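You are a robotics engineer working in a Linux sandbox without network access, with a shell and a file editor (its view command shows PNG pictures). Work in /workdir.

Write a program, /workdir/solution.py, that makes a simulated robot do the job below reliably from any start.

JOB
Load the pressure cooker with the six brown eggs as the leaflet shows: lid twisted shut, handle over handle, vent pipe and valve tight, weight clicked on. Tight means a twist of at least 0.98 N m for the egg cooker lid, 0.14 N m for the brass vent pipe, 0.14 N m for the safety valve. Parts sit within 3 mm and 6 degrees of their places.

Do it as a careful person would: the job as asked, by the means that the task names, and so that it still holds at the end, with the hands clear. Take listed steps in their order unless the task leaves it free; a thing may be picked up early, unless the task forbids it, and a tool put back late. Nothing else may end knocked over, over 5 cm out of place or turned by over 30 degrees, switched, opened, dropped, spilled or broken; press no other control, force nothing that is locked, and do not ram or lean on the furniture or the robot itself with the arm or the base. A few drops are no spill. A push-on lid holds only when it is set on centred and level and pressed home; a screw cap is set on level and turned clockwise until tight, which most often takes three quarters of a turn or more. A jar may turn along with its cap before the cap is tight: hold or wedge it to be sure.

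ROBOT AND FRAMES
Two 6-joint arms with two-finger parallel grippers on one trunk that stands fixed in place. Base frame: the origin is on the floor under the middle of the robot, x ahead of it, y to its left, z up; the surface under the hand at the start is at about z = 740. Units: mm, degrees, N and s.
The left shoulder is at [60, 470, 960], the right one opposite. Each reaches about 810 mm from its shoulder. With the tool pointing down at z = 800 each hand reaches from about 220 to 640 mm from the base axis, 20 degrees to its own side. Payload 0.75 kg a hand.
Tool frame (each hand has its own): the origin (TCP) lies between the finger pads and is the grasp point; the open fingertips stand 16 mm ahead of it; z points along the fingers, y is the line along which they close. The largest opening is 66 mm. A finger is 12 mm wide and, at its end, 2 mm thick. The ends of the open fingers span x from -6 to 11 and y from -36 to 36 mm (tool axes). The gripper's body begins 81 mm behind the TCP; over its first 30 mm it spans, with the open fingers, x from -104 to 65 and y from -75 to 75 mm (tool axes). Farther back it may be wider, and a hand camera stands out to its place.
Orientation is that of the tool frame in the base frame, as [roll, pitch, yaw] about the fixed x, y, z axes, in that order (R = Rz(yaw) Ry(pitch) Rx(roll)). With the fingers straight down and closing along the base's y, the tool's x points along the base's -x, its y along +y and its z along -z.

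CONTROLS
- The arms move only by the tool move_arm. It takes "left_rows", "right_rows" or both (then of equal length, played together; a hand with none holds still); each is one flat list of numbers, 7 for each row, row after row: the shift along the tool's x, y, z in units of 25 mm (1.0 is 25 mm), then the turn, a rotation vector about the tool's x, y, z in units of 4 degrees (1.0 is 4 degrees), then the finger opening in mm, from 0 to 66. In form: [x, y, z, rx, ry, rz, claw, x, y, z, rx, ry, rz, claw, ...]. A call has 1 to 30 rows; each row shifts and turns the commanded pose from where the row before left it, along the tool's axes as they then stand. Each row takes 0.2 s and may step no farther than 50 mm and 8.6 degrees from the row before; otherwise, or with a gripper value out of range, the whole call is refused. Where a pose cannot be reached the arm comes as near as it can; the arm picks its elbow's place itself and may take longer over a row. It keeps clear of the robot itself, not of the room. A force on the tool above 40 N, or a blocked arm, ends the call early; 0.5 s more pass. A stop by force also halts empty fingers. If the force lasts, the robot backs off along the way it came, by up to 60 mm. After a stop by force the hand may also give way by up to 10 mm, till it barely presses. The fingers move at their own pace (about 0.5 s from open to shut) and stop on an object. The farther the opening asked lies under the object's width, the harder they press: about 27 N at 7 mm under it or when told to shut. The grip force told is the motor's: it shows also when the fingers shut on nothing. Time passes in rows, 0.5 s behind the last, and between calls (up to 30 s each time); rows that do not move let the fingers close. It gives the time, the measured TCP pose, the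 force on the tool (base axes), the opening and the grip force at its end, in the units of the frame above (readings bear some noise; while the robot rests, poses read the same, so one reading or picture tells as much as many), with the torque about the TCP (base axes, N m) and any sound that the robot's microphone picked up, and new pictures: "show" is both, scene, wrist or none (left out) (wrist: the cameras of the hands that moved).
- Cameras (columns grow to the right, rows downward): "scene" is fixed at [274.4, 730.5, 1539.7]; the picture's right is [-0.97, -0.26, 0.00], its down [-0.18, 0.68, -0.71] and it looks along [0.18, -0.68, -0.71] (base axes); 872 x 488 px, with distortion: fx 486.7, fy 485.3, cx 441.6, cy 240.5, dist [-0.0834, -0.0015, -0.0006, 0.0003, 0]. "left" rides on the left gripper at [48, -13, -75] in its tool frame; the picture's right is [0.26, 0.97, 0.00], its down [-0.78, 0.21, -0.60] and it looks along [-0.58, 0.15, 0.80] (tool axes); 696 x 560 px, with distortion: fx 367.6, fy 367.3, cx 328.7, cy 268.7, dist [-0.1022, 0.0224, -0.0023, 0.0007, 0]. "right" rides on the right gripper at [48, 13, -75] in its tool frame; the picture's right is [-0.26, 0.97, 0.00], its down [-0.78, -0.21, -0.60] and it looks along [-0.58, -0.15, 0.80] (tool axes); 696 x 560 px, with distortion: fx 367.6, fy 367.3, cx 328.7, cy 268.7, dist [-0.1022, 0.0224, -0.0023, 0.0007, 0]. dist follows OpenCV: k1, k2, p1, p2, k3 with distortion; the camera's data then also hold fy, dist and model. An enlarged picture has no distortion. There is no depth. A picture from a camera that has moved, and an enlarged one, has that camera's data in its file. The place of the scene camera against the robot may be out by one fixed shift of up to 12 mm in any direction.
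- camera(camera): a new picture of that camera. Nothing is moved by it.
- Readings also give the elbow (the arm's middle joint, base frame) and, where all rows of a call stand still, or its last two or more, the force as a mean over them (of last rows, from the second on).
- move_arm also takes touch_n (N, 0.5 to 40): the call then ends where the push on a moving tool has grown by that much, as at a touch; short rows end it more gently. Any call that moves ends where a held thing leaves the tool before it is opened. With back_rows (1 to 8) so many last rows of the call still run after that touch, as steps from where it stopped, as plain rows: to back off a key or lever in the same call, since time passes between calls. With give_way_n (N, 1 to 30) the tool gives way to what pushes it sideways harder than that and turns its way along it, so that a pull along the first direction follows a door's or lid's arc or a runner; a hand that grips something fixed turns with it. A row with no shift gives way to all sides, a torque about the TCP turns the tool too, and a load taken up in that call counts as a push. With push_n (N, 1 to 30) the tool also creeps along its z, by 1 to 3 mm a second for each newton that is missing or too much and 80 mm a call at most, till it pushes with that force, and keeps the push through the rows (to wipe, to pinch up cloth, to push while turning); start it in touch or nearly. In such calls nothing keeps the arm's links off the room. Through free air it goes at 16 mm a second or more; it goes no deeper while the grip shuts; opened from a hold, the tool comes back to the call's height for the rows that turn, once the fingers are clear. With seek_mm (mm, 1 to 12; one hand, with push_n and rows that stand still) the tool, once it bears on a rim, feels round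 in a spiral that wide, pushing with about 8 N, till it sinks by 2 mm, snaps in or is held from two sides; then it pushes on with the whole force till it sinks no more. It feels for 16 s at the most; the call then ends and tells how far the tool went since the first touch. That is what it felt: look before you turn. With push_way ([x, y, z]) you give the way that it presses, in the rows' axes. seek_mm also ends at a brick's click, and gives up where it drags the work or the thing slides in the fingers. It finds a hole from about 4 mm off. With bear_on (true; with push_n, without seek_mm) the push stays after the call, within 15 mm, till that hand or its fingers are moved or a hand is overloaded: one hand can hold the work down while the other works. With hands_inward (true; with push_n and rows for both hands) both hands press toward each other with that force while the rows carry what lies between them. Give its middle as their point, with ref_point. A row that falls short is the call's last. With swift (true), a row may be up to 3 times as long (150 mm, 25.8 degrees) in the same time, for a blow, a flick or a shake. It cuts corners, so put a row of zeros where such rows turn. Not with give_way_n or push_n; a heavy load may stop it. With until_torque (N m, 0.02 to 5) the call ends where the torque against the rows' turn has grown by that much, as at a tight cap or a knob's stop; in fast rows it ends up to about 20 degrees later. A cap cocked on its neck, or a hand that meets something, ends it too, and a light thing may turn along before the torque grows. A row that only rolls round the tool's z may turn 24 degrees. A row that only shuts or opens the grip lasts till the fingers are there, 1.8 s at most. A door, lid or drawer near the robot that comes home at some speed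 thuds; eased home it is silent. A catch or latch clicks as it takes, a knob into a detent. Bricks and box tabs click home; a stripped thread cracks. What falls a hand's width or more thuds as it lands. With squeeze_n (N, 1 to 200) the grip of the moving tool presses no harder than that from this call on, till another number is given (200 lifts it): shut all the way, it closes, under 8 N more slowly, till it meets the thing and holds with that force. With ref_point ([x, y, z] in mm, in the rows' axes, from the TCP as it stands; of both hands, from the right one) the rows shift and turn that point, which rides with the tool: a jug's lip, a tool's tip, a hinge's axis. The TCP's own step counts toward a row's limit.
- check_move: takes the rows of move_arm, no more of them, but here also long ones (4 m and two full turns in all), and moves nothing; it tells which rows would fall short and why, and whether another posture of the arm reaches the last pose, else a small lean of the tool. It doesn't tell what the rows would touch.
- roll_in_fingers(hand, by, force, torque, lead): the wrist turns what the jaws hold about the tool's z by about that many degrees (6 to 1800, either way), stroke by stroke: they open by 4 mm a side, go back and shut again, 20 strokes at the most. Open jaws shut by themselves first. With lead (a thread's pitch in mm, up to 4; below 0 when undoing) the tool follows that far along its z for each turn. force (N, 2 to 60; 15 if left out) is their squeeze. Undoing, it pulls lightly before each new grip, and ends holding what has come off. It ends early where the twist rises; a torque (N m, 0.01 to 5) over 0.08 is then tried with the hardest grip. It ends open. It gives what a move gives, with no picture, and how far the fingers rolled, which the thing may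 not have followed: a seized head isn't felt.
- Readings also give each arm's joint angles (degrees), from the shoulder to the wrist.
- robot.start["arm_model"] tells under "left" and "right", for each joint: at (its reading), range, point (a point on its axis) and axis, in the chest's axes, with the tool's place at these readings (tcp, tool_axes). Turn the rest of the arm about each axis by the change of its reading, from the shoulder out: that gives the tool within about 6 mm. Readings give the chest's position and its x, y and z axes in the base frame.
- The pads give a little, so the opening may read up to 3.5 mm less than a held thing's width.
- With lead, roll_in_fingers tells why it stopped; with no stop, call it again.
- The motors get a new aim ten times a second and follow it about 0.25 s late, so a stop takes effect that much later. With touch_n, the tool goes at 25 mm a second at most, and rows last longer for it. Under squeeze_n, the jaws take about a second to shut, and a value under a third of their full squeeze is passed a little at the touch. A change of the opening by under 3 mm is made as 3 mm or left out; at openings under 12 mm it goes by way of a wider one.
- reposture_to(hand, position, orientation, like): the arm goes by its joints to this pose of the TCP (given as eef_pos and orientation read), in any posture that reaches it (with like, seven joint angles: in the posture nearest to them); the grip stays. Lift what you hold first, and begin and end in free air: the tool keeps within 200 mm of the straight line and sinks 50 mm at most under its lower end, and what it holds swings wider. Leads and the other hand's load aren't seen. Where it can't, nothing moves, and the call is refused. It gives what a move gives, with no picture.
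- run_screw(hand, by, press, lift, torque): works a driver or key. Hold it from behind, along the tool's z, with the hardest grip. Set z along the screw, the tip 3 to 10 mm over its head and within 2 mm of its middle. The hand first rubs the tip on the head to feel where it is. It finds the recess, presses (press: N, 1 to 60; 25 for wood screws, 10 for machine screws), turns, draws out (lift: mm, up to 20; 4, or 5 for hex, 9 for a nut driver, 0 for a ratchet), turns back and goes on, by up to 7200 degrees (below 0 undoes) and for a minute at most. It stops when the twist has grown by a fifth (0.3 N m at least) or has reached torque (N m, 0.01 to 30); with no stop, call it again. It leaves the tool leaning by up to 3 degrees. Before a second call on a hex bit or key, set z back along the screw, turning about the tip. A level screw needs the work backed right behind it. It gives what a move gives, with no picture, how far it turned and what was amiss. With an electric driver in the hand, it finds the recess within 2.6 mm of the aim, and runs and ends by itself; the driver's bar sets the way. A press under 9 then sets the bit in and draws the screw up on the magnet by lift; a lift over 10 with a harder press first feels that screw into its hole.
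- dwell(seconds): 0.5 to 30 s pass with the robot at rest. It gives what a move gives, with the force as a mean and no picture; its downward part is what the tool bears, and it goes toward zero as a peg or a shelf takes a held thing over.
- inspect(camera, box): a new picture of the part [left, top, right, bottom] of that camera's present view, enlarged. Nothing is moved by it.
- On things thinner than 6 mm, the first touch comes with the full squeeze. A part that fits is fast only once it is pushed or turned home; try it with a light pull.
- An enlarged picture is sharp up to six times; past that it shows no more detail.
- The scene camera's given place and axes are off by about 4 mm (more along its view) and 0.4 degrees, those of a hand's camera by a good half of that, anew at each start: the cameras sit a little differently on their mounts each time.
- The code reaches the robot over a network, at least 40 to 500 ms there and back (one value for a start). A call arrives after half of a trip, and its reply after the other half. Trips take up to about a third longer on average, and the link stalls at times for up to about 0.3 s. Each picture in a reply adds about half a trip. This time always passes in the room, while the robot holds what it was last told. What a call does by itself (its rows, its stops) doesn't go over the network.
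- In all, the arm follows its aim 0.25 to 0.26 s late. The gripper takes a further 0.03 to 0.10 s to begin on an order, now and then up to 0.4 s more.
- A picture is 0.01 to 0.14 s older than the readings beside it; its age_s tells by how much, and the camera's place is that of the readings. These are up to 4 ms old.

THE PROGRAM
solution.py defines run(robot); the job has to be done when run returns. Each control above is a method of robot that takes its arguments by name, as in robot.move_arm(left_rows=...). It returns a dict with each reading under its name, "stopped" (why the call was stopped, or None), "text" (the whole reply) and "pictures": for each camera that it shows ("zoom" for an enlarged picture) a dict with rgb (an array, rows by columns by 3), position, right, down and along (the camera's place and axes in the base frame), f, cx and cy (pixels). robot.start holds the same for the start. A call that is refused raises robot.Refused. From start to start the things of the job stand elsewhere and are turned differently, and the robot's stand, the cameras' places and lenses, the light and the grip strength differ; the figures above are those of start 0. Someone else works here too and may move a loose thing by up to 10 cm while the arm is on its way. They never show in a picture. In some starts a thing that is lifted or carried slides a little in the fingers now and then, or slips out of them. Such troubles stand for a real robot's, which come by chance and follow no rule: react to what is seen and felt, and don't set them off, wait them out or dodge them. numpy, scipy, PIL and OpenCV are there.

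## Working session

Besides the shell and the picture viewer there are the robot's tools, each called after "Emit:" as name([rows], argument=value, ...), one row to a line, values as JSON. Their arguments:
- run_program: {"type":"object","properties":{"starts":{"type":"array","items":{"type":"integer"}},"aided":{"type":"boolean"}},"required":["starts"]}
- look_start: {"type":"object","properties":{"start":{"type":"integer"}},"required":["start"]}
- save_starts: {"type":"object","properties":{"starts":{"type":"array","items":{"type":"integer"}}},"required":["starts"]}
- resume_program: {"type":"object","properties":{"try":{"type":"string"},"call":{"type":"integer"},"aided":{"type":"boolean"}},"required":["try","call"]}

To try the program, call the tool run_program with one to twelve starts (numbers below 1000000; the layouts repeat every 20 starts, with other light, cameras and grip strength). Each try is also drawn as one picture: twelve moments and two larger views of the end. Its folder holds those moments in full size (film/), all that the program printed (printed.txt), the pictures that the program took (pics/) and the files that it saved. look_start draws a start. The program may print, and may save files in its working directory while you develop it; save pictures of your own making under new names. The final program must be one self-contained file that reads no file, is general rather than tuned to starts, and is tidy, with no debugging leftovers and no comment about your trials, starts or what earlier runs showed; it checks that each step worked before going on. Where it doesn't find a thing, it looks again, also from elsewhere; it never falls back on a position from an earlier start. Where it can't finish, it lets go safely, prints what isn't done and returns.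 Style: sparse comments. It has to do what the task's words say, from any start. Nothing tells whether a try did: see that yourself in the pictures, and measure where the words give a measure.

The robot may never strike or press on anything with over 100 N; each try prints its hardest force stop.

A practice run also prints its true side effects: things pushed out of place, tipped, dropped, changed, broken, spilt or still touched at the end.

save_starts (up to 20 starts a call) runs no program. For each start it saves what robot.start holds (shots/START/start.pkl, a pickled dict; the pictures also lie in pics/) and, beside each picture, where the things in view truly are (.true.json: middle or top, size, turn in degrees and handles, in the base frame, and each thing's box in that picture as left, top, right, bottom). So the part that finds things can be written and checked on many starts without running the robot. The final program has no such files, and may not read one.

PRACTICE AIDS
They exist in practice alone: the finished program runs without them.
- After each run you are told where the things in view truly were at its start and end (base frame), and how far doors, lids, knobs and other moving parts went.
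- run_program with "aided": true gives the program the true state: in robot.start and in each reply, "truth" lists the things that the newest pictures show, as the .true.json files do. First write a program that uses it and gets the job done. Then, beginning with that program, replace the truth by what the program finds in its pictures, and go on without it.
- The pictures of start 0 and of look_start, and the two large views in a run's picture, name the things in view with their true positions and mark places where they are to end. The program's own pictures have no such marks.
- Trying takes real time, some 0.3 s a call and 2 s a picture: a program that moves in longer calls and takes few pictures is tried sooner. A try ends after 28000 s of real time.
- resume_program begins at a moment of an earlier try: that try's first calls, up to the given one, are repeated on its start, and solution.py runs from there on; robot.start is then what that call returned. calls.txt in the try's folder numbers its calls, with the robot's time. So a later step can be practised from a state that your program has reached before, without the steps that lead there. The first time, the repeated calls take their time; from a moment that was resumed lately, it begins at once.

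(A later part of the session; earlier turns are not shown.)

View /workdir/pics/m.png

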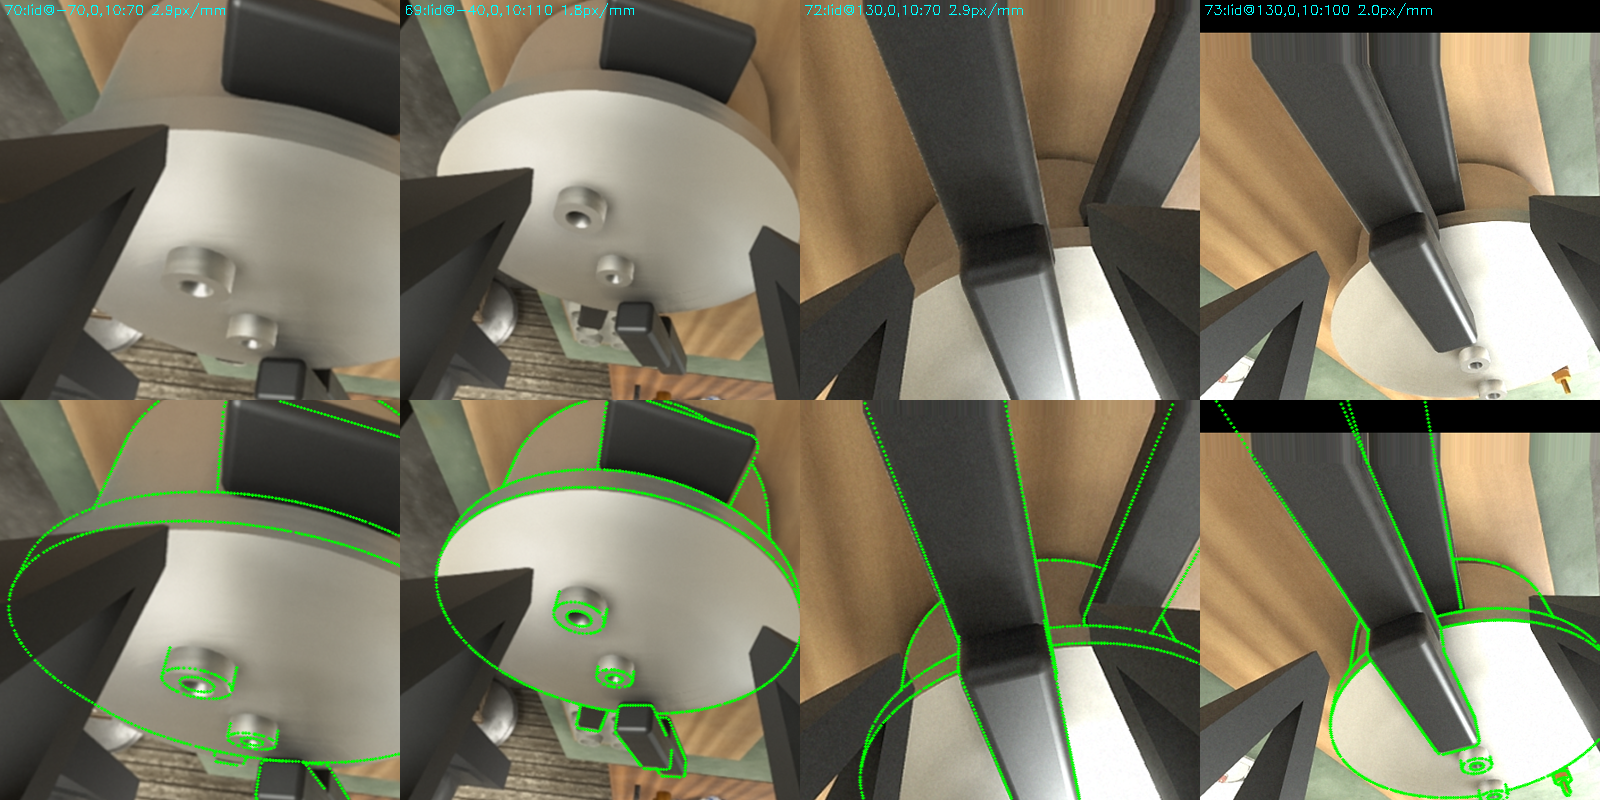

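```bash
cd /workdir; wc -l src/*.py; cat build.py; cat solution.py; cat dbg.py
```

```text
  105 src/a_base.py
  144 src/b_shapes.py
   79 src/c_picture.py
  276 src/d_world.py
  275 src/e_arm.py
  158 src/f_cell.py
  294 src/g_job.py
    4 src/z_run.py
 1335 total
import glob,sys
open('/workdir/core.py','w').write(''.join(open(f).read() for f in sorted(glob.glob('/workdir/src/*.py'))))
import sys; sys.path.insert(0,'/workdir')
from dbg import *
def screw(c,part,at,fresh=True):
    a=c.left; tag=part.name[-4:]
    if fresh:
        c.pick_screw(part); yaw=bearing(c.boss(at)-a.shoulder)+150
        c.insert(at,yaw,STUD,4.5); check(tag+'in'); zoom(c,c.right,c.boss(at)+8*UP,35,tag+'0')
    a.roll(300,until_torque=.2); c.note('first',part)
    print('fast',c.is_fast(a)); c.note('pulled',part)
    c.release(a,36,c.lid,0.5,2,1.5)
    c.tighten(part,300)
    c.note('stopped',part); check(tag+'stop'); zoom(c,c.right,c.boss(at)+8*UP,35,tag+'stop')
    for t in (.2,.3,.45):
        a.roll(-1); a.roll(8,1,until_torque=t); c.note(f'hard {t}',part)
    c.note('hard',c.lid)
    a.relax(); a.fingers(40,2); a.rise(80); zoom(c,c.right,c.boss(at)+8*UP,45,tag+'end'); c.look(a)
def job(c):
    for t,s in ((c.pipe,PIPE),(c.valve,VALVE),(c.weight,WEIGHT)): t.solids=list(s)
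    for t in c.world.things: t.watched=True
    c.pot.put(flat(c.pot.place,256),1,1); c.lid.put(flat([439.6,69.3,842],259),1,1); c.seal(3); c.look(c.right)
    c.watch(c.right,c.lid.place+40*UP,c.lid.yaw+150,230,960); c.look(c.right); c.bias=[]
    c.FAST=950; screw(c,c.pipe,np.zeros(3)); check('pipedone')
    c.FAST=650; screw(c,c.valve,VALVE_BOSS); check('valvedone')
    a=c.left; c.pick_weight(); at=np.zeros(3)
    c.insert(at,bearing(c.boss(at)-a.shoulder)+40,PIPE_TOP,PIPE_TOP-10); check('weighton'); zoom(c,c.right,c.boss(at)+25*UP,45,'w0')
    for n in (8,16,28):
        a.send([a.command]*10,push_n=n); a.resync(); c.note(f'push {n} F {a.force}',c.weight)
    zoom(c,c.right,c.boss(at)+25*UP,45,'w1')
    c.release(a,45,c.lid); a.rise(80); zoom(c,c.right,c.boss(at)+25*UP,45,'w2'); c.look(a); c.look(c.right); c.note('end',c.weight); c.note('end',c.lid)
def run(robot): main(robot,job,Job,'/workdir/runs/026_start26/ck_tight.pkl')
"""development hooks: logging, drawing, checkpoints"""
import sys, os, io, time, pickle, numpy as np, cv2
sys.path.insert(0,'/workdir')
import core
from core import *
np.set_printoptions(suppress=True,precision=1,linewidth=220)
SHAPES=['POT','RACK','LID','EGG','PIPE','VALVE','WEIGHT']
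class D: notes=True; jl=[]; n=0; calls=0; im=None; cell=None; verbose=True; robot=None; truth={}; draw=True; save=True; out='.'; lines=[]
class Pk(pickle.Pickler):
    def persistent_id(s,o):
        if isinstance(o,(Spy,Fake)): return ('robot',)
        if isinstance(o,Picture): return ('none',)
        if isinstance(o,list):
            for n in SHAPES:
                if o is getattr(core,n): return ('shape',n)
        if isinstance(o,Solid):
            for n in SHAPES:
                for i,p in enumerate(getattr(core,n)):
                    if o is p: return ('piece',n,i)
class Un(pickle.Unpickler):
    def persistent_load(s,p):
        if p[0]=='robot': return D.robot
        if p[0]=='none': return None
        return getattr(core,p[1]) if p[0]=='shape' else getattr(core,p[1])[min(p[2],len(getattr(core,p[1]))-1)]
def dump(o,f):
    with open(f,'wb') as h: Pk(h).dump(o)
def load(f):
    with open(f,'rb') as h: return Un(h).load()
def true_pose(t):
    n=t['name']; c=np.array(t['centre'],float); a=t['yaw']+270; z=t['foot_top_z'][0]
    if 'pot' in n: return 'pot',np.r_[(c-48.5*heading(a))[:2],z],a
    if 'lid' in n: return 'lid',np.r_[(c-58.5*heading(a))[:2],z],a
    if 'rack' in n: return 'rack',np.r_[c[:2],z],t['yaw']
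    if 'egg' in n: return 'egg',c,0
    if 'pipe' in n: return 'vent pipe',np.r_[c[:2],z+8],0
    if 'valve' in n: return 'safety valve',np.r_[c[:2],z+8],t['yaw']
    if 'weight' in n: return 'weight',np.r_[c[:2],z],0
    return None,None,None
class Fake:
    def __init__(s,reply): s.reply=reply
    def camera(s,**k): return s.reply
class Spy:
    def __init__(s,robot): s.r=robot; s.start=robot.start; s.Refused=robot.Refused
    def __getattr__(s,name):
        f=getattr(s.r,name)
        def call(**k):
            r=f(**k); D.calls+=1
            extra=[l for l in r.get('text','').split('\n') if l and not l.startswith(('left_','right_','chest','clock')) and 'joints allow a turn' not in l]
            if name!='camera' and (extra or r.get('stopped')): print(f'   [{D.calls}] {name}',{a:b for a,b in k.items() if 'rows' not in a},'|',r.get('stopped'),'|',' / '.join(extra)[:400])
            if name=='camera' and k['camera']!='scene':
                flush(); D.n+=1; D.last=r
                if D.save: dump((D.cell,k['camera'],r),f'look{D.n:03d}.pkl')
                print(f'  look {D.n} [{D.calls}] {k["camera"]} at',getattr(D.cell,k['camera']).place)
            if 'truth' in r: D.truth=r['truth']
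            return r
        return call
def flush():
    if D.im is not None: cv2.imwrite(f'{D.out}/look{D.n:03d}.jpg',D.im,[1,88])
    D.im=None
    if D.lines and D.verbose: print('     '+'; '.join(D.lines))
    D.lines=[]
def report(w,kind,arm,thing,pic,fit,ok):
    if D.im is None and D.draw: D.im=cv2.resize(pic.rgb[:,:,::-1],None,fx=1.5,fy=1.5,interpolation=cv2.INTER_CUBIC)
    if not fit.count or thing.name=='fingers' and ok and fit.surprise<1: return
    seen,match=fit_last[id(fit)] if id(fit) in fit_last else w.last
    px=(pic.pixels(seen)+.5)*1.5-.5
    if D.draw and (ok or kind=='track'):
        for p,m in zip(px,match): cv2.circle(D.im,tuple(np.rint(p*4).astype(int)),5,((0,255,0) if m else (255,0,0)) if ok else (0,0,255),-1,cv2.LINE_AA,2)
        cv2.putText(D.im,f'{thing.name[:5]} {fit.share:.2f}/{fit.surprise:.0f}',tuple(np.clip(px.mean(0),10,1100).astype(int)),0,.45,(255,255,0) if ok else (0,0,255),1,cv2.LINE_AA)
    st=w.state; w.state=fit.state; p=thing.local if thing.carried else thing.pose; w.state=st
    txt=f'{"" if kind=="track" else "S:"}{"" if ok else "NO "}{thing.name} {fit.share:.2f}/{fit.surprise:.0f}/{fit.count}'
    if thing.name!='fingers' and (not thing.name.startswith('egg') or kind!='track' or thing.carried): txt+=f' {p[:3,3]}'+(f' {bearing(p[:3,0])%thing.period:.1f}' if thing.period else '')+(f' t{tilt(p):.1f}' if tilt(p)>.6 else '')
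    if ok or kind=='track' or fit.share>.35: D.lines.append(txt)
fit_last={}
_fit=World.fit
def fit(w,*a,**k):
    r=_fit(w,*a,**k)
    if len(fit_last)>50: 
        for key in list(fit_last)[:30]: del fit_last[key]
    if r.count: fit_last[id(r)]=w.last
    return r
World.fit=fit; World.report=report
def status(c,truth=None):
    flush()
    T=[true_pose(t) for t in (truth or [])]
    for t in c.world.present():
        line=f'   {t.name:13s}{t.place} yaw {t.yaw%(t.period or 360):.1f} tilt {tilt(t.pose):.1f}'
        m=[(norm(p-t.place),p,a) for n,p,a in T if n and t.name.startswith(n)]
        if m: _,p,a=min(m,key=lambda x:x[0]); line+=f'  err {t.place-p}'+(f' {wrap(t.yaw-a,t.period):.1f}' if t.period else '')
        print(line)
    for a in(c.left,c.right): print('  ',a.side,'off',c.world.state[a.offset].round(2).tolist(),'sd',np.sqrt(np.diag(c.world.cover)[a.offset]).round(2).tolist(),'seat',c.world.state[a.seat])
_follow=Arm.follow
def follow(a,path,touch=None,**k):
    flush(); q0=a.q.copy(); d0=a.drift.copy()
    try: return _follow(a,path,touch,**k)
    finally:
        cmd=a.solve(a.command,a.q)
        if cmd is not None:
            D.jl.append(dict(n=D.calls,side=a.side,q0=q0,q=a.q.copy(),path=np.array(path),cmd=cmd,slack=a.slack.copy(),drift=d0,F=a.force,M=a.moment,load=a.load and a.load.name,touch=touch,J=a.forward(a.q)[1]))
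        print(f'   [{D.calls}] {a.side[0]} n{len(path)} at {a.place} lag {getattr(a,"lag",0)} F {a.force} M {a.moment.round(2).tolist()} gap {a.gap}'+('' if touch is None else f' supp {a.support:.1f}'))
Arm.follow=follow
_fingers=Arm.fingers
def fingers(a,o,*r,**k):
    flush(); _fingers(a,o,*r,**k); print(f'   [{D.calls}] {a.side[0]} fingers {o} {k} gap {a.gap} force {a.reply[a.side+"_gripper_force"]} at {a.place}')
Arm.fingers=fingers
OUT=sys.stdout
def say(*a): print(*a); print(*a,file=OUT)
def truth(c,names=None):
    r=D.robot.camera(camera='scene'); flush()
    for t in r.get('truth',[]):
        n,p,a=true_pose(t)
        if n and (not names or n in names): print('   TRUTH',n,p,a%360,'tilt',t['tilt'],t['foot_top_z'],{k:v for k,v in t.items() if k not in('name','centre','size','yaw','tilt','foot_top_z','box')})
def note(c,tag,thing):
    flush(); line=f'   NOTE {tag}: {thing.name} est {thing.place} yaw {thing.yaw%360:.1f} tilt {tilt(thing.pose):.1f} {np.degrees(thing.pose[:2,2])}'
    if D.truth and D.notes:
        r=D.robot.camera(camera='scene'); T=[(norm(p-thing.place),p,a,t) for t in r['truth'] for n,p,a in [true_pose(t)] if n and thing.name.startswith(n)]
        if T: _,p,a,t=min(T,key=lambda x:x[0]); line+=f' | true {p} yaw {a%360:.0f} tilt {t["tilt"]} z {t["foot_top_z"]} '+str({k:v for k,v in t.items() if k not in('name','centre','size','yaw','tilt','foot_top_z','box')} or '')
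    print(line)
Cell.note=note
def main(robot,f,cls,resume=None):
    import contextlib,traceback
    global OUT; OUT=sys.stdout
    with open('log.txt','w') as h, contextlib.redirect_stdout(h):
        t=time.time()
        try: f(begin(robot,cls,resume))
        except Exception: flush(); say(traceback.format_exc()[-700:])
        pickle.dump(D.jl,open('jl.pkl','wb')); D.jl=[]
        flush(); say(f'calls {D.calls} looks {D.n} cpu {time.process_time():.0f} wall {time.time()-t:.0f}')
def begin(robot,cls=None,resume=None):
    D.robot=Spy(robot); D.truth=robot.start.get('truth'); D.n=0; D.calls=0; D.im=None; D.lines=[]
    if resume: D.cell,D.calls,D.n=load(resume)
    else: D.cell=cls(D.robot)
    return D.cell
def check(name):
    flush(); dump((D.cell,D.calls,D.n),f'ck_{name}.pkl'); print(f'== checkpoint {name} call {D.calls}')
def zoom(c,arm,place,half,name):
    r=D.robot.r.camera(camera=arm.side)['pictures'][arm.side] if not hasattr(D,'cam'+arm.side) else getattr(D,'cam'+arm.side)
    if not hasattr(D,'cam'+arm.side): D.calls+=1; setattr(D,'cam'+arm.side,r)
    p=apply(inverse(arm.camera),place); K=np.array([[r['f'],0,r['cx']],[0,r['fy'],r['cy']],[0,0,1]])
    u,v=cv2.projectPoints(p[None],np.zeros(3),np.zeros(3),K,np.array(r['dist'],float))[0].ravel(); h=half*r['f']/p[2]
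    box=[int(max(0,u-h)),int(max(0,v-h)),int(min(695,u+h)),int(min(559,v+h))]
    z=D.robot.inspect(camera=arm.side,box=box); pic=z['pictures']['zoom']
    cv2.imwrite(f'zoom_{name}.png',pic['rgb'][:,:,::-1]); dump((c,arm.side,z),f'zoom_{name}.pkl')
_roll=Arm.roll
def roll(a,deg,*r,**k):
    flush(); q=a.q[5]; ok=_roll(a,deg,*r,**k); cmd=a.solve(a.command,a.q)
    print(f'   [{D.calls}] roll {deg:.0f} {r} {k} ok {ok} turned {q-a.q[5]:.1f} q5 {a.q[5]:.1f} lag5 {cmd[5]-a.q[5]:.2f} M {a.moment.round(2).tolist()} F {a.force} gap {a.gap} grip {a.reply[a.side+"_gripper_force"]} at {a.place} t {a.reply["clock"]}')
    return ok
Arm.roll=roll
```

```bash
cd /workdir; cat src/a_base.py src/b_shapes.py src/c_picture.py
```

```text
"""Load the pressure cooker: rack, six eggs, lid, vent pipe, safety valve, weight.

The hand cameras fit edge models of the parts. One Kalman filter holds the parts'
poses together with the arms' joint offsets and camera mounts. Units: mm, degrees.
"""
from collections import namedtuple

import cv2
import numpy as np
from scipy.spatial import ConvexHull
from scipy.spatial.transform import Rotation

UP = np.array([0.0, 0.0, 1.0])
BOARD = 752.0


class Trouble(Exception):
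    """A step could not be finished."""


class Mishap(Trouble):
    """Something went wrong that another attempt may put right."""


# ---------------------------------------------------------------- geometry

def rot(vector):
    return cv2.Rodrigues(np.radians(np.asarray(vector, float)))[0]


def frame(place=(0, 0, 0), axes=np.eye(3)):
    pose = np.eye(4)
    pose[:3, :3], pose[:3, 3] = axes, place
    return pose


def flat(place, yaw=0.0):
    return frame(place, rot(yaw * UP))


def down(place, yaw, lean=0.0):
    """Tool pointing down with its -x along yaw; lean swings the tip towards yaw."""
    return frame(place, rot(yaw * UP) @ rot([0, 180 - lean, 0]))


def moved(pose, shift):
    return frame(pose[:3, 3] + shift, pose[:3, :3])


def nudged(pose, twist):
    return frame(pose[:3, 3] + twist[:3], rot(twist[3:]) @ pose[:3, :3])


def turned(pose, centre, vector):
    return frame(centre, rot(vector)) @ moved(pose, -np.asarray(centre))


def between(start, end):
    turn = Rotation.from_matrix(end[:3, :3] @ start[:3, :3].T).as_rotvec(degrees=True)
    return np.r_[end[:3, 3] - start[:3, 3], turn]


def apply(pose, points):
    return np.asarray(points, float) @ pose[:3, :3].T + pose[:3, 3]


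def lever(offset):
    """Refers a twist to a point that lies `offset` farther on."""
    matrix = np.eye(6)
    matrix[:3, 3:] = np.radians(np.cross(np.eye(3), offset)).T
    return matrix


def both(axes):
    return np.kron(np.eye(2), axes)


def heading(angle):
    return np.array([np.cos(np.radians(angle)), np.sin(np.radians(angle)), 0.0])


def bearing(vector):
    return np.degrees(np.arctan2(vector[1], vector[0]))


def wrap(angle, period=360):
    return (angle + period / 2) % period - period / 2


def tilt(pose):
    return np.degrees(np.arccos(min(1.0, abs(pose[2, 2]))))


def span(vector):
    return float(np.hypot(vector[0], vector[1]))


def within_table(place):
    return 260 < place[0] < 740 and abs(place[1]) < 560


inverse = np.linalg.inv
norm = np.linalg.norm


# ---------------------------------------------------------------- shapes

class Solid:
    """Convex piece of a part; `centred` pieces look the same at every yaw."""

    def __init__(self, points, centred=False, drawn=True):
        self.points, self.centred, self.drawn = points, centred, drawn
        hull = ConvexHull(points)
        self.faces = hull.equations
        self.planes = self.faces[np.unique(self.faces.round(3), axis=0, return_index=True)[1]]
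        face, corner = np.nonzero(hull.neighbors > np.arange(len(self.faces))[:, None])
        self.sides = face, hull.neighbors[face, corner]
        self.ends = [points[hull.simplices[face, (corner + k) % 3]] for k in (1, 2)]
        self.sharp = (self.faces[face, :3] * self.faces[self.sides[1], :3]).sum(1) < 0.55
        self.middle = (points.min(0) + points.max(0)) / 2
        self.radius = norm(points - self.middle, axis=1).max()

    def edges(self, eye):
        front = self.faces[:, :3] @ eye + self.faces[:, 3] > 0
        one, other = front[self.sides[0]], front[self.sides[1]]
        shown = ((one != other) | (self.sharp & one)) & self.drawn
        return self.ends[0][shown], self.ends[1][shown]

    def hides(self, eye, points):
        rays = points - eye
        near = norm(np.cross(rays, self.middle - eye), axis=1) < self.radius * norm(rays, axis=1)
        rate = rays[near] @ self.planes[:, :3].T + 1e-12
        cross = -(self.planes[:, :3] @ eye + self.planes[:, 3] + 0.25) / rate
        near[near] = (np.where(rate < 0, cross, 0).max(1, initial=0)
                      < np.where(rate > 0, cross, 1).min(1, initial=1))
        return near

    def distance(self, points):
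        return (points @ self.planes[:, :3].T + self.planes[:, 3]).max(1)


class Vessel(Solid):
    """A piece of the pot, whose inside shows through the mouth."""

    def hides(self, eye, points):
        mouth = points + (eye - points) * ((POT_TOP + 0.1 - points[:, 2]) / (eye[2] - points[:, 2]))[:, None]
        inside = np.maximum(norm(mouth[:, :2], axis=1), norm(points[:, :2], axis=1)) < POT_MOUTH + 0.1
        return super().hides(eye, points) & ~(inside & (eye[2] > POT_TOP))

    def distance(self, points):
        return np.maximum(super().distance(points), POT_MOUTH - norm(points[:, :2], axis=1))


class Wire:
    """An edge that hides nothing, such as the lip of a hole."""

    def __init__(self, points, centred=False, closed=True):
        self.centred = centred
        self.ends = (points, np.roll(points, -1, 0)) if closed else (points[:-1], points[1:])

    def edges(self, eye):
        return self.ends


def lathe(profile, sides=40, at=(0, 0, 0)):
    ring = np.array([heading(a) for a in np.arange(sides) * 360 / sides])
    return np.vstack([r * ring + z * UP + at for r, z in profile])


def bar(x0, x1, half_width, z0, z1, fillet=3.5):
    middle = np.array([x0 + x1, 0, z0 + z1]) / 2
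    half = np.array([(x1 - x0) / 2, half_width, (z1 - z0) / 2]) - fillet
    octant = np.array([heading(a) * np.cos(b) + UP * np.sin(b)
                       for a in (0, 30, 60, 90) for b in np.radians([0, 30, 60])] + [UP])
    return np.vstack([middle + np.array([x, y, z]) * (half + fillet * octant)
                      for x in (1, -1) for y in (1, -1) for z in (1, -1)])


POT_TOP, POT_MOUTH = 100.0, 93.0
PLATE, HOLE_RING, KNOB_TOP = 18.0, 58.0, 90.0
LID_SEAT, BOSS_TOP, VALVE_BOSS, STUD = 90.0, 37.0, np.array([-58.5, 0, 0]), 8.0
PIPE_TOP = 34.0
EGG_RISE = np.linspace(-1.45, 1.45, 21)

# Origins lie on each part's axis: at the foot, but at the egg's middle and under
# the collars of pipe and valve. Handles point along x.
POT = [Vessel(lathe([(101.7, POT_TOP), (101.7, 97)], 96), True),
       Wire(lathe([(POT_MOUTH, POT_TOP + 0.3)], 96), True),
       Vessel(lathe([(94.5, 98), (94.5, 5), (93, 1.5), (90, 0)], 96), True),
       Solid(bar(95, 225, 14, 67, 83)), Solid(bar(-128.5, -93, 29.5, 77, 87))]
RACK = [Solid(lathe([(88, PLATE), (88, PLATE - 2)], 96), True),
        Solid(lathe([(8.7, KNOB_TOP), (10.2, 89.3), (10.8, 87.7), (10.8, 73)]), True),
        Solid(lathe([(4, PLATE), (4, 73)], 12), True, drawn=False),
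        *[Wire(lathe([(16.7, PLATE + 0.1)], at=HOLE_RING * heading(a))) for a in range(0, 360, 60)]]
LID = [Solid(lathe([(108, 0), (108, 11.4), (90, 19.5), (60, 27), (30, 30)], 96), True),
       Solid(lathe([(11, 28), (11, BOSS_TOP)]), True), Wire(lathe([(5.1, BOSS_TOP + 0.1)]), True),
       Solid(lathe([(12, 24), (12, BOSS_TOP)], at=VALVE_BOSS)),
       Wire(lathe([(5.9, BOSS_TOP + 0.1)], at=VALVE_BOSS)),
       Solid(bar(49, 138, 13.3, 30, 53)), Solid(bar(108, 225, 14, 14, 36))]
EGG = [Solid(lathe(zip(21.5 * np.cos(EGG_RISE) * (1 - 0.07 * np.sin(EGG_RISE)), 28 * np.sin(EGG_RISE)), 32), True)]
PIPE = [Solid(lathe([(11.65, 0), (11.65, 12)]), True), Solid(lathe([(4.15, 12), (4.15, 29.5), (2.9, PIPE_TOP)], 24), True)]
VALVE = [Solid(lathe([(13.6, 0), (13.6, 14)], 6)), Solid(lathe([(4.1, 14), (4.1, 16)], 24), True)]
WEIGHT = [Solid(lathe([(14, 0), (14, 23)]), True), Solid(lathe([(14, 23), (14, 27.8), (9, 36)]), True)]

# One finger, with y counted outwards from the opening: its outline as the hand's
# camera sees it, and the pieces that block the view.
FINGER_EDGES = np.array([[(13.3, 13.1, -8.9), (8.2, 2.5, 16.2)], [(6.9, 0.2, 17.5), (-0.8, 0, 17.1)],
                         [(-2.6, 0.25, 14.6), (-19.2, 4.75, -32.5)]])
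FINGER_BULK = [np.array([(7.9, 0, 17.6), (7.9, 1.9, 17.6), (-1.7, 0, 17.1), (-32, 8, -68), (-30, 80, -68),
                         (19, 6, -45), (14.5, 16, -15)]),
               np.array([(x, y, z) for x, z in ((14, -22), (18, -28), (19, -40), (-20, -55), (0, -22))
                         for y in (7, 42)], float)]


def on_finger(points, side, gap):
    return (points + [0, gap / 2, 0]) * [1, side, 1]


def hand_points(gap):
    """Points that outline the gripper, for keeping it clear of things."""
    finger = np.array([(x, y, 17.6 - back) for back in range(0, 96, 6)
                       for x in np.linspace(max(-1.7 - 0.35 * back, -27), min(7.9 + 0.24 * back, 24), 3)
                       for y in (0.1 * back, min(2 + 0.42 * back, 7 + 0.3 * back, 30))])
    rail = [(x, y, -81) for x in (-25, 25) for y in range(-75, 76, 25)]
    cameras = [(x, y, -78) for x in (-104, -78, -52, 45, 65) for y in (-28, 0, 28)]
    return np.vstack([on_finger(finger, 1, gap), on_finger(finger, -1, gap), rail, cameras])


def outline(shape, eye, spacing):
    """The edges seen from `eye`: points, tangents, which of them are centred, and the angle between them."""
    ends = [piece.edges(eye) for piece in shape]
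    owner = np.concatenate([np.full(len(a), k) for k, (a, _) in enumerate(ends)])
    start, end = (np.vstack(e) for e in zip(*ends))
    along, rays = end - start, (start + end) / 2 - eye
    lengths = norm(np.cross(along, rays), axis=1) / (rays ** 2).sum(1) + 1e-12
    total = np.r_[0, np.cumsum(lengths)]
    spacing = min(spacing, total[-1] / 70)
    marks = np.arange(0, total[-1], spacing)
    edge = np.minimum(np.searchsorted(total, marks, 'right') - 1, len(lengths) - 1)
    points = start[edge] + along[edge] * ((marks - total[edge]) / lengths[edge])[:, None]
    shown = np.ones(len(points), bool)
    for k, piece in enumerate(shape):
        if isinstance(piece, Solid):
            shown &= ~piece.hides(eye, points) | (owner[edge] == k)
    edge = edge[shown]
    centred = np.array([piece.centred for piece in shape])[owner[edge]]
    return points[shown], along[edge] / norm(along[edge], axis=1)[:, None], centred, spacing


# ---------------------------------------------------------------- pictures

class Picture:
    """An undistorted hand-camera picture with its edges. Points are in camera axes."""

    PAD, BINS = 50, 12

    def __init__(self, data):
        height, width = data['rgb'].shape[:2]
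        lens = np.array([[data['f'], 0, data['cx']], [0, data.get('fy', data['f']), data['cy']], [0, 0, 1]])
        self.focal, self.centre = data['f'], lens[:2, 2] + self.PAD
        self.size = np.array([width, height]) + 2 * self.PAD
        ideal = np.array([[self.focal, 0, self.centre[0]], [0, self.focal, self.centre[1]], [0, 0, 1]])
        u, v = cv2.initUndistortRectifyMap(lens, np.array(data.get('dist', np.zeros(5)), float), None,
                                           ideal, tuple(self.size), cv2.CV_32FC1)
        self.rgb = cv2.remap(np.ascontiguousarray(data['rgb'], np.uint8), u, v, cv2.INTER_CUBIC,
                             borderMode=cv2.BORDER_REPLICATE)
        self.open = (u > 3) & (v > 3) & (u < width - 4) & (v < height - 4)
        self.open[[0, -1]] = self.open[:, [0, -1]] = False

        smooth = cv2.GaussianBlur(self.rgb.astype(np.float32), (0, 0), 0.8)
        self.tone = 100 * np.log(smooth + 0.3 * smooth[self.open].mean())
        soft = cv2.GaussianBlur(self.tone, (0, 0), 0.7)
        dx, dy = cv2.Sobel(soft, -1, 1, 0) / 8, cv2.Sobel(soft, -1, 0, 1) / 8
        xx, yy, xy = (dx * dx).sum(2), (dy * dy).sum(2), (dx * dy).sum(2)
        strength = np.sqrt((xx + yy + np.hypot(xx - yy, 2 * xy)) / 2)
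        angle = np.arctan2(2 * xy, xx - yy) / 2
        self.faint = max(1.3, 2.2 * np.percentile(strength[self.open], 35))
        slopes = [(40 * strength * part(angle)).astype(np.int16) for part in (np.cos, np.sin)]
        edges = cv2.Canny(*slopes, 40 * self.faint, 70 * self.faint, L2gradient=True) > 0
        self.apart = np.array([
            cv2.distanceTransform(np.uint8(~edges | (np.abs(wrap(np.degrees(angle) - k * 180 / self.BINS, 180)) > 17)),
                                  cv2.DIST_L2, 3) for k in range(self.BINS)])

    def block(self, points):
        blocked = cv2.fillConvexPoly(np.zeros(self.open.shape, np.uint8),
                                     cv2.convexHull(self.pixels(points).astype(np.int32)), 1)
        self.open &= cv2.dilate(blocked, np.ones((9, 9), np.uint8)) == 0

    def pixels(self, points):
        return np.clip(points[..., :2] / np.maximum(points[..., 2:], 1) * self.focal + self.centre, -4000, 4000)

    def cells(self, pixels):
        column, row = np.moveaxis(np.clip(np.rint(pixels).astype(int), 0, self.size - 1), -1, 0)
        return row, column

    def shows(self, points):
        return self.open[self.cells(self.pixels(points))] & (points[..., 2] > 15)

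    def normals(self, points, tangents):
        along = self.pixels(points + 0.1 * tangents) - self.pixels(points)
        return along[:, ::-1] * [1, -1] / (norm(along, axis=1)[:, None] + 1e-9)

    def closeness(self, points, normals, reach):
        """1 on an edge that runs the same way, 0 from `reach` pixels off, nan where unseen."""
        bins = np.rint(np.arctan2(normals[:, 1], normals[:, 0]) / np.pi * self.BINS).astype(int) % self.BINS
        cells = self.cells(self.pixels(points))
        return np.where(self.open[cells], np.maximum(0, 1 - self.apart[(bins, *cells)] / reach), np.nan)

    def offsets(self, points, normals, reach):
        """Distance along each normal to the likeliest edge, nan where there is none."""
        steps = np.arange(-reach - 1, reach + 1.1, 0.5)
        line = self.pixels(points)[:, None] + normals[:, None] * steps[:, None]
        aside = normals[:, None, ::-1] * [1, -1]
        profile = sum(cv2.remap(self.tone, (line + k * aside).astype(np.float32), None, cv2.INTER_LINEAR)
                      for k in (-1.5, 0, 1.5)) / 3
        slope = norm(profile[:, 2:] - profile[:, :-2], axis=2)
        before, here, after, steps = slope[:, :-2], slope[:, 1:-1], slope[:, 2:], steps[2:-2]
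        merit = ((here >= before) & (here > after) & (here > self.faint)) * np.minimum(here, 6 * self.faint)
        merit = merit * np.exp(-(steps / reach) ** 2)
        best = np.arange(len(points)), merit.argmax(1)
        bend = np.minimum(before[best] - 2 * here[best] + after[best], -1e-6)
        return np.where(merit[best] > 0, steps[best[1]] + (before[best] - after[best]) / bend / 4, np.nan)

    def colour(self, points):
        points = points[self.shows(points)]
        return np.median(self.rgb[self.cells(self.pixels(points))], axis=0) if len(points) else None
```

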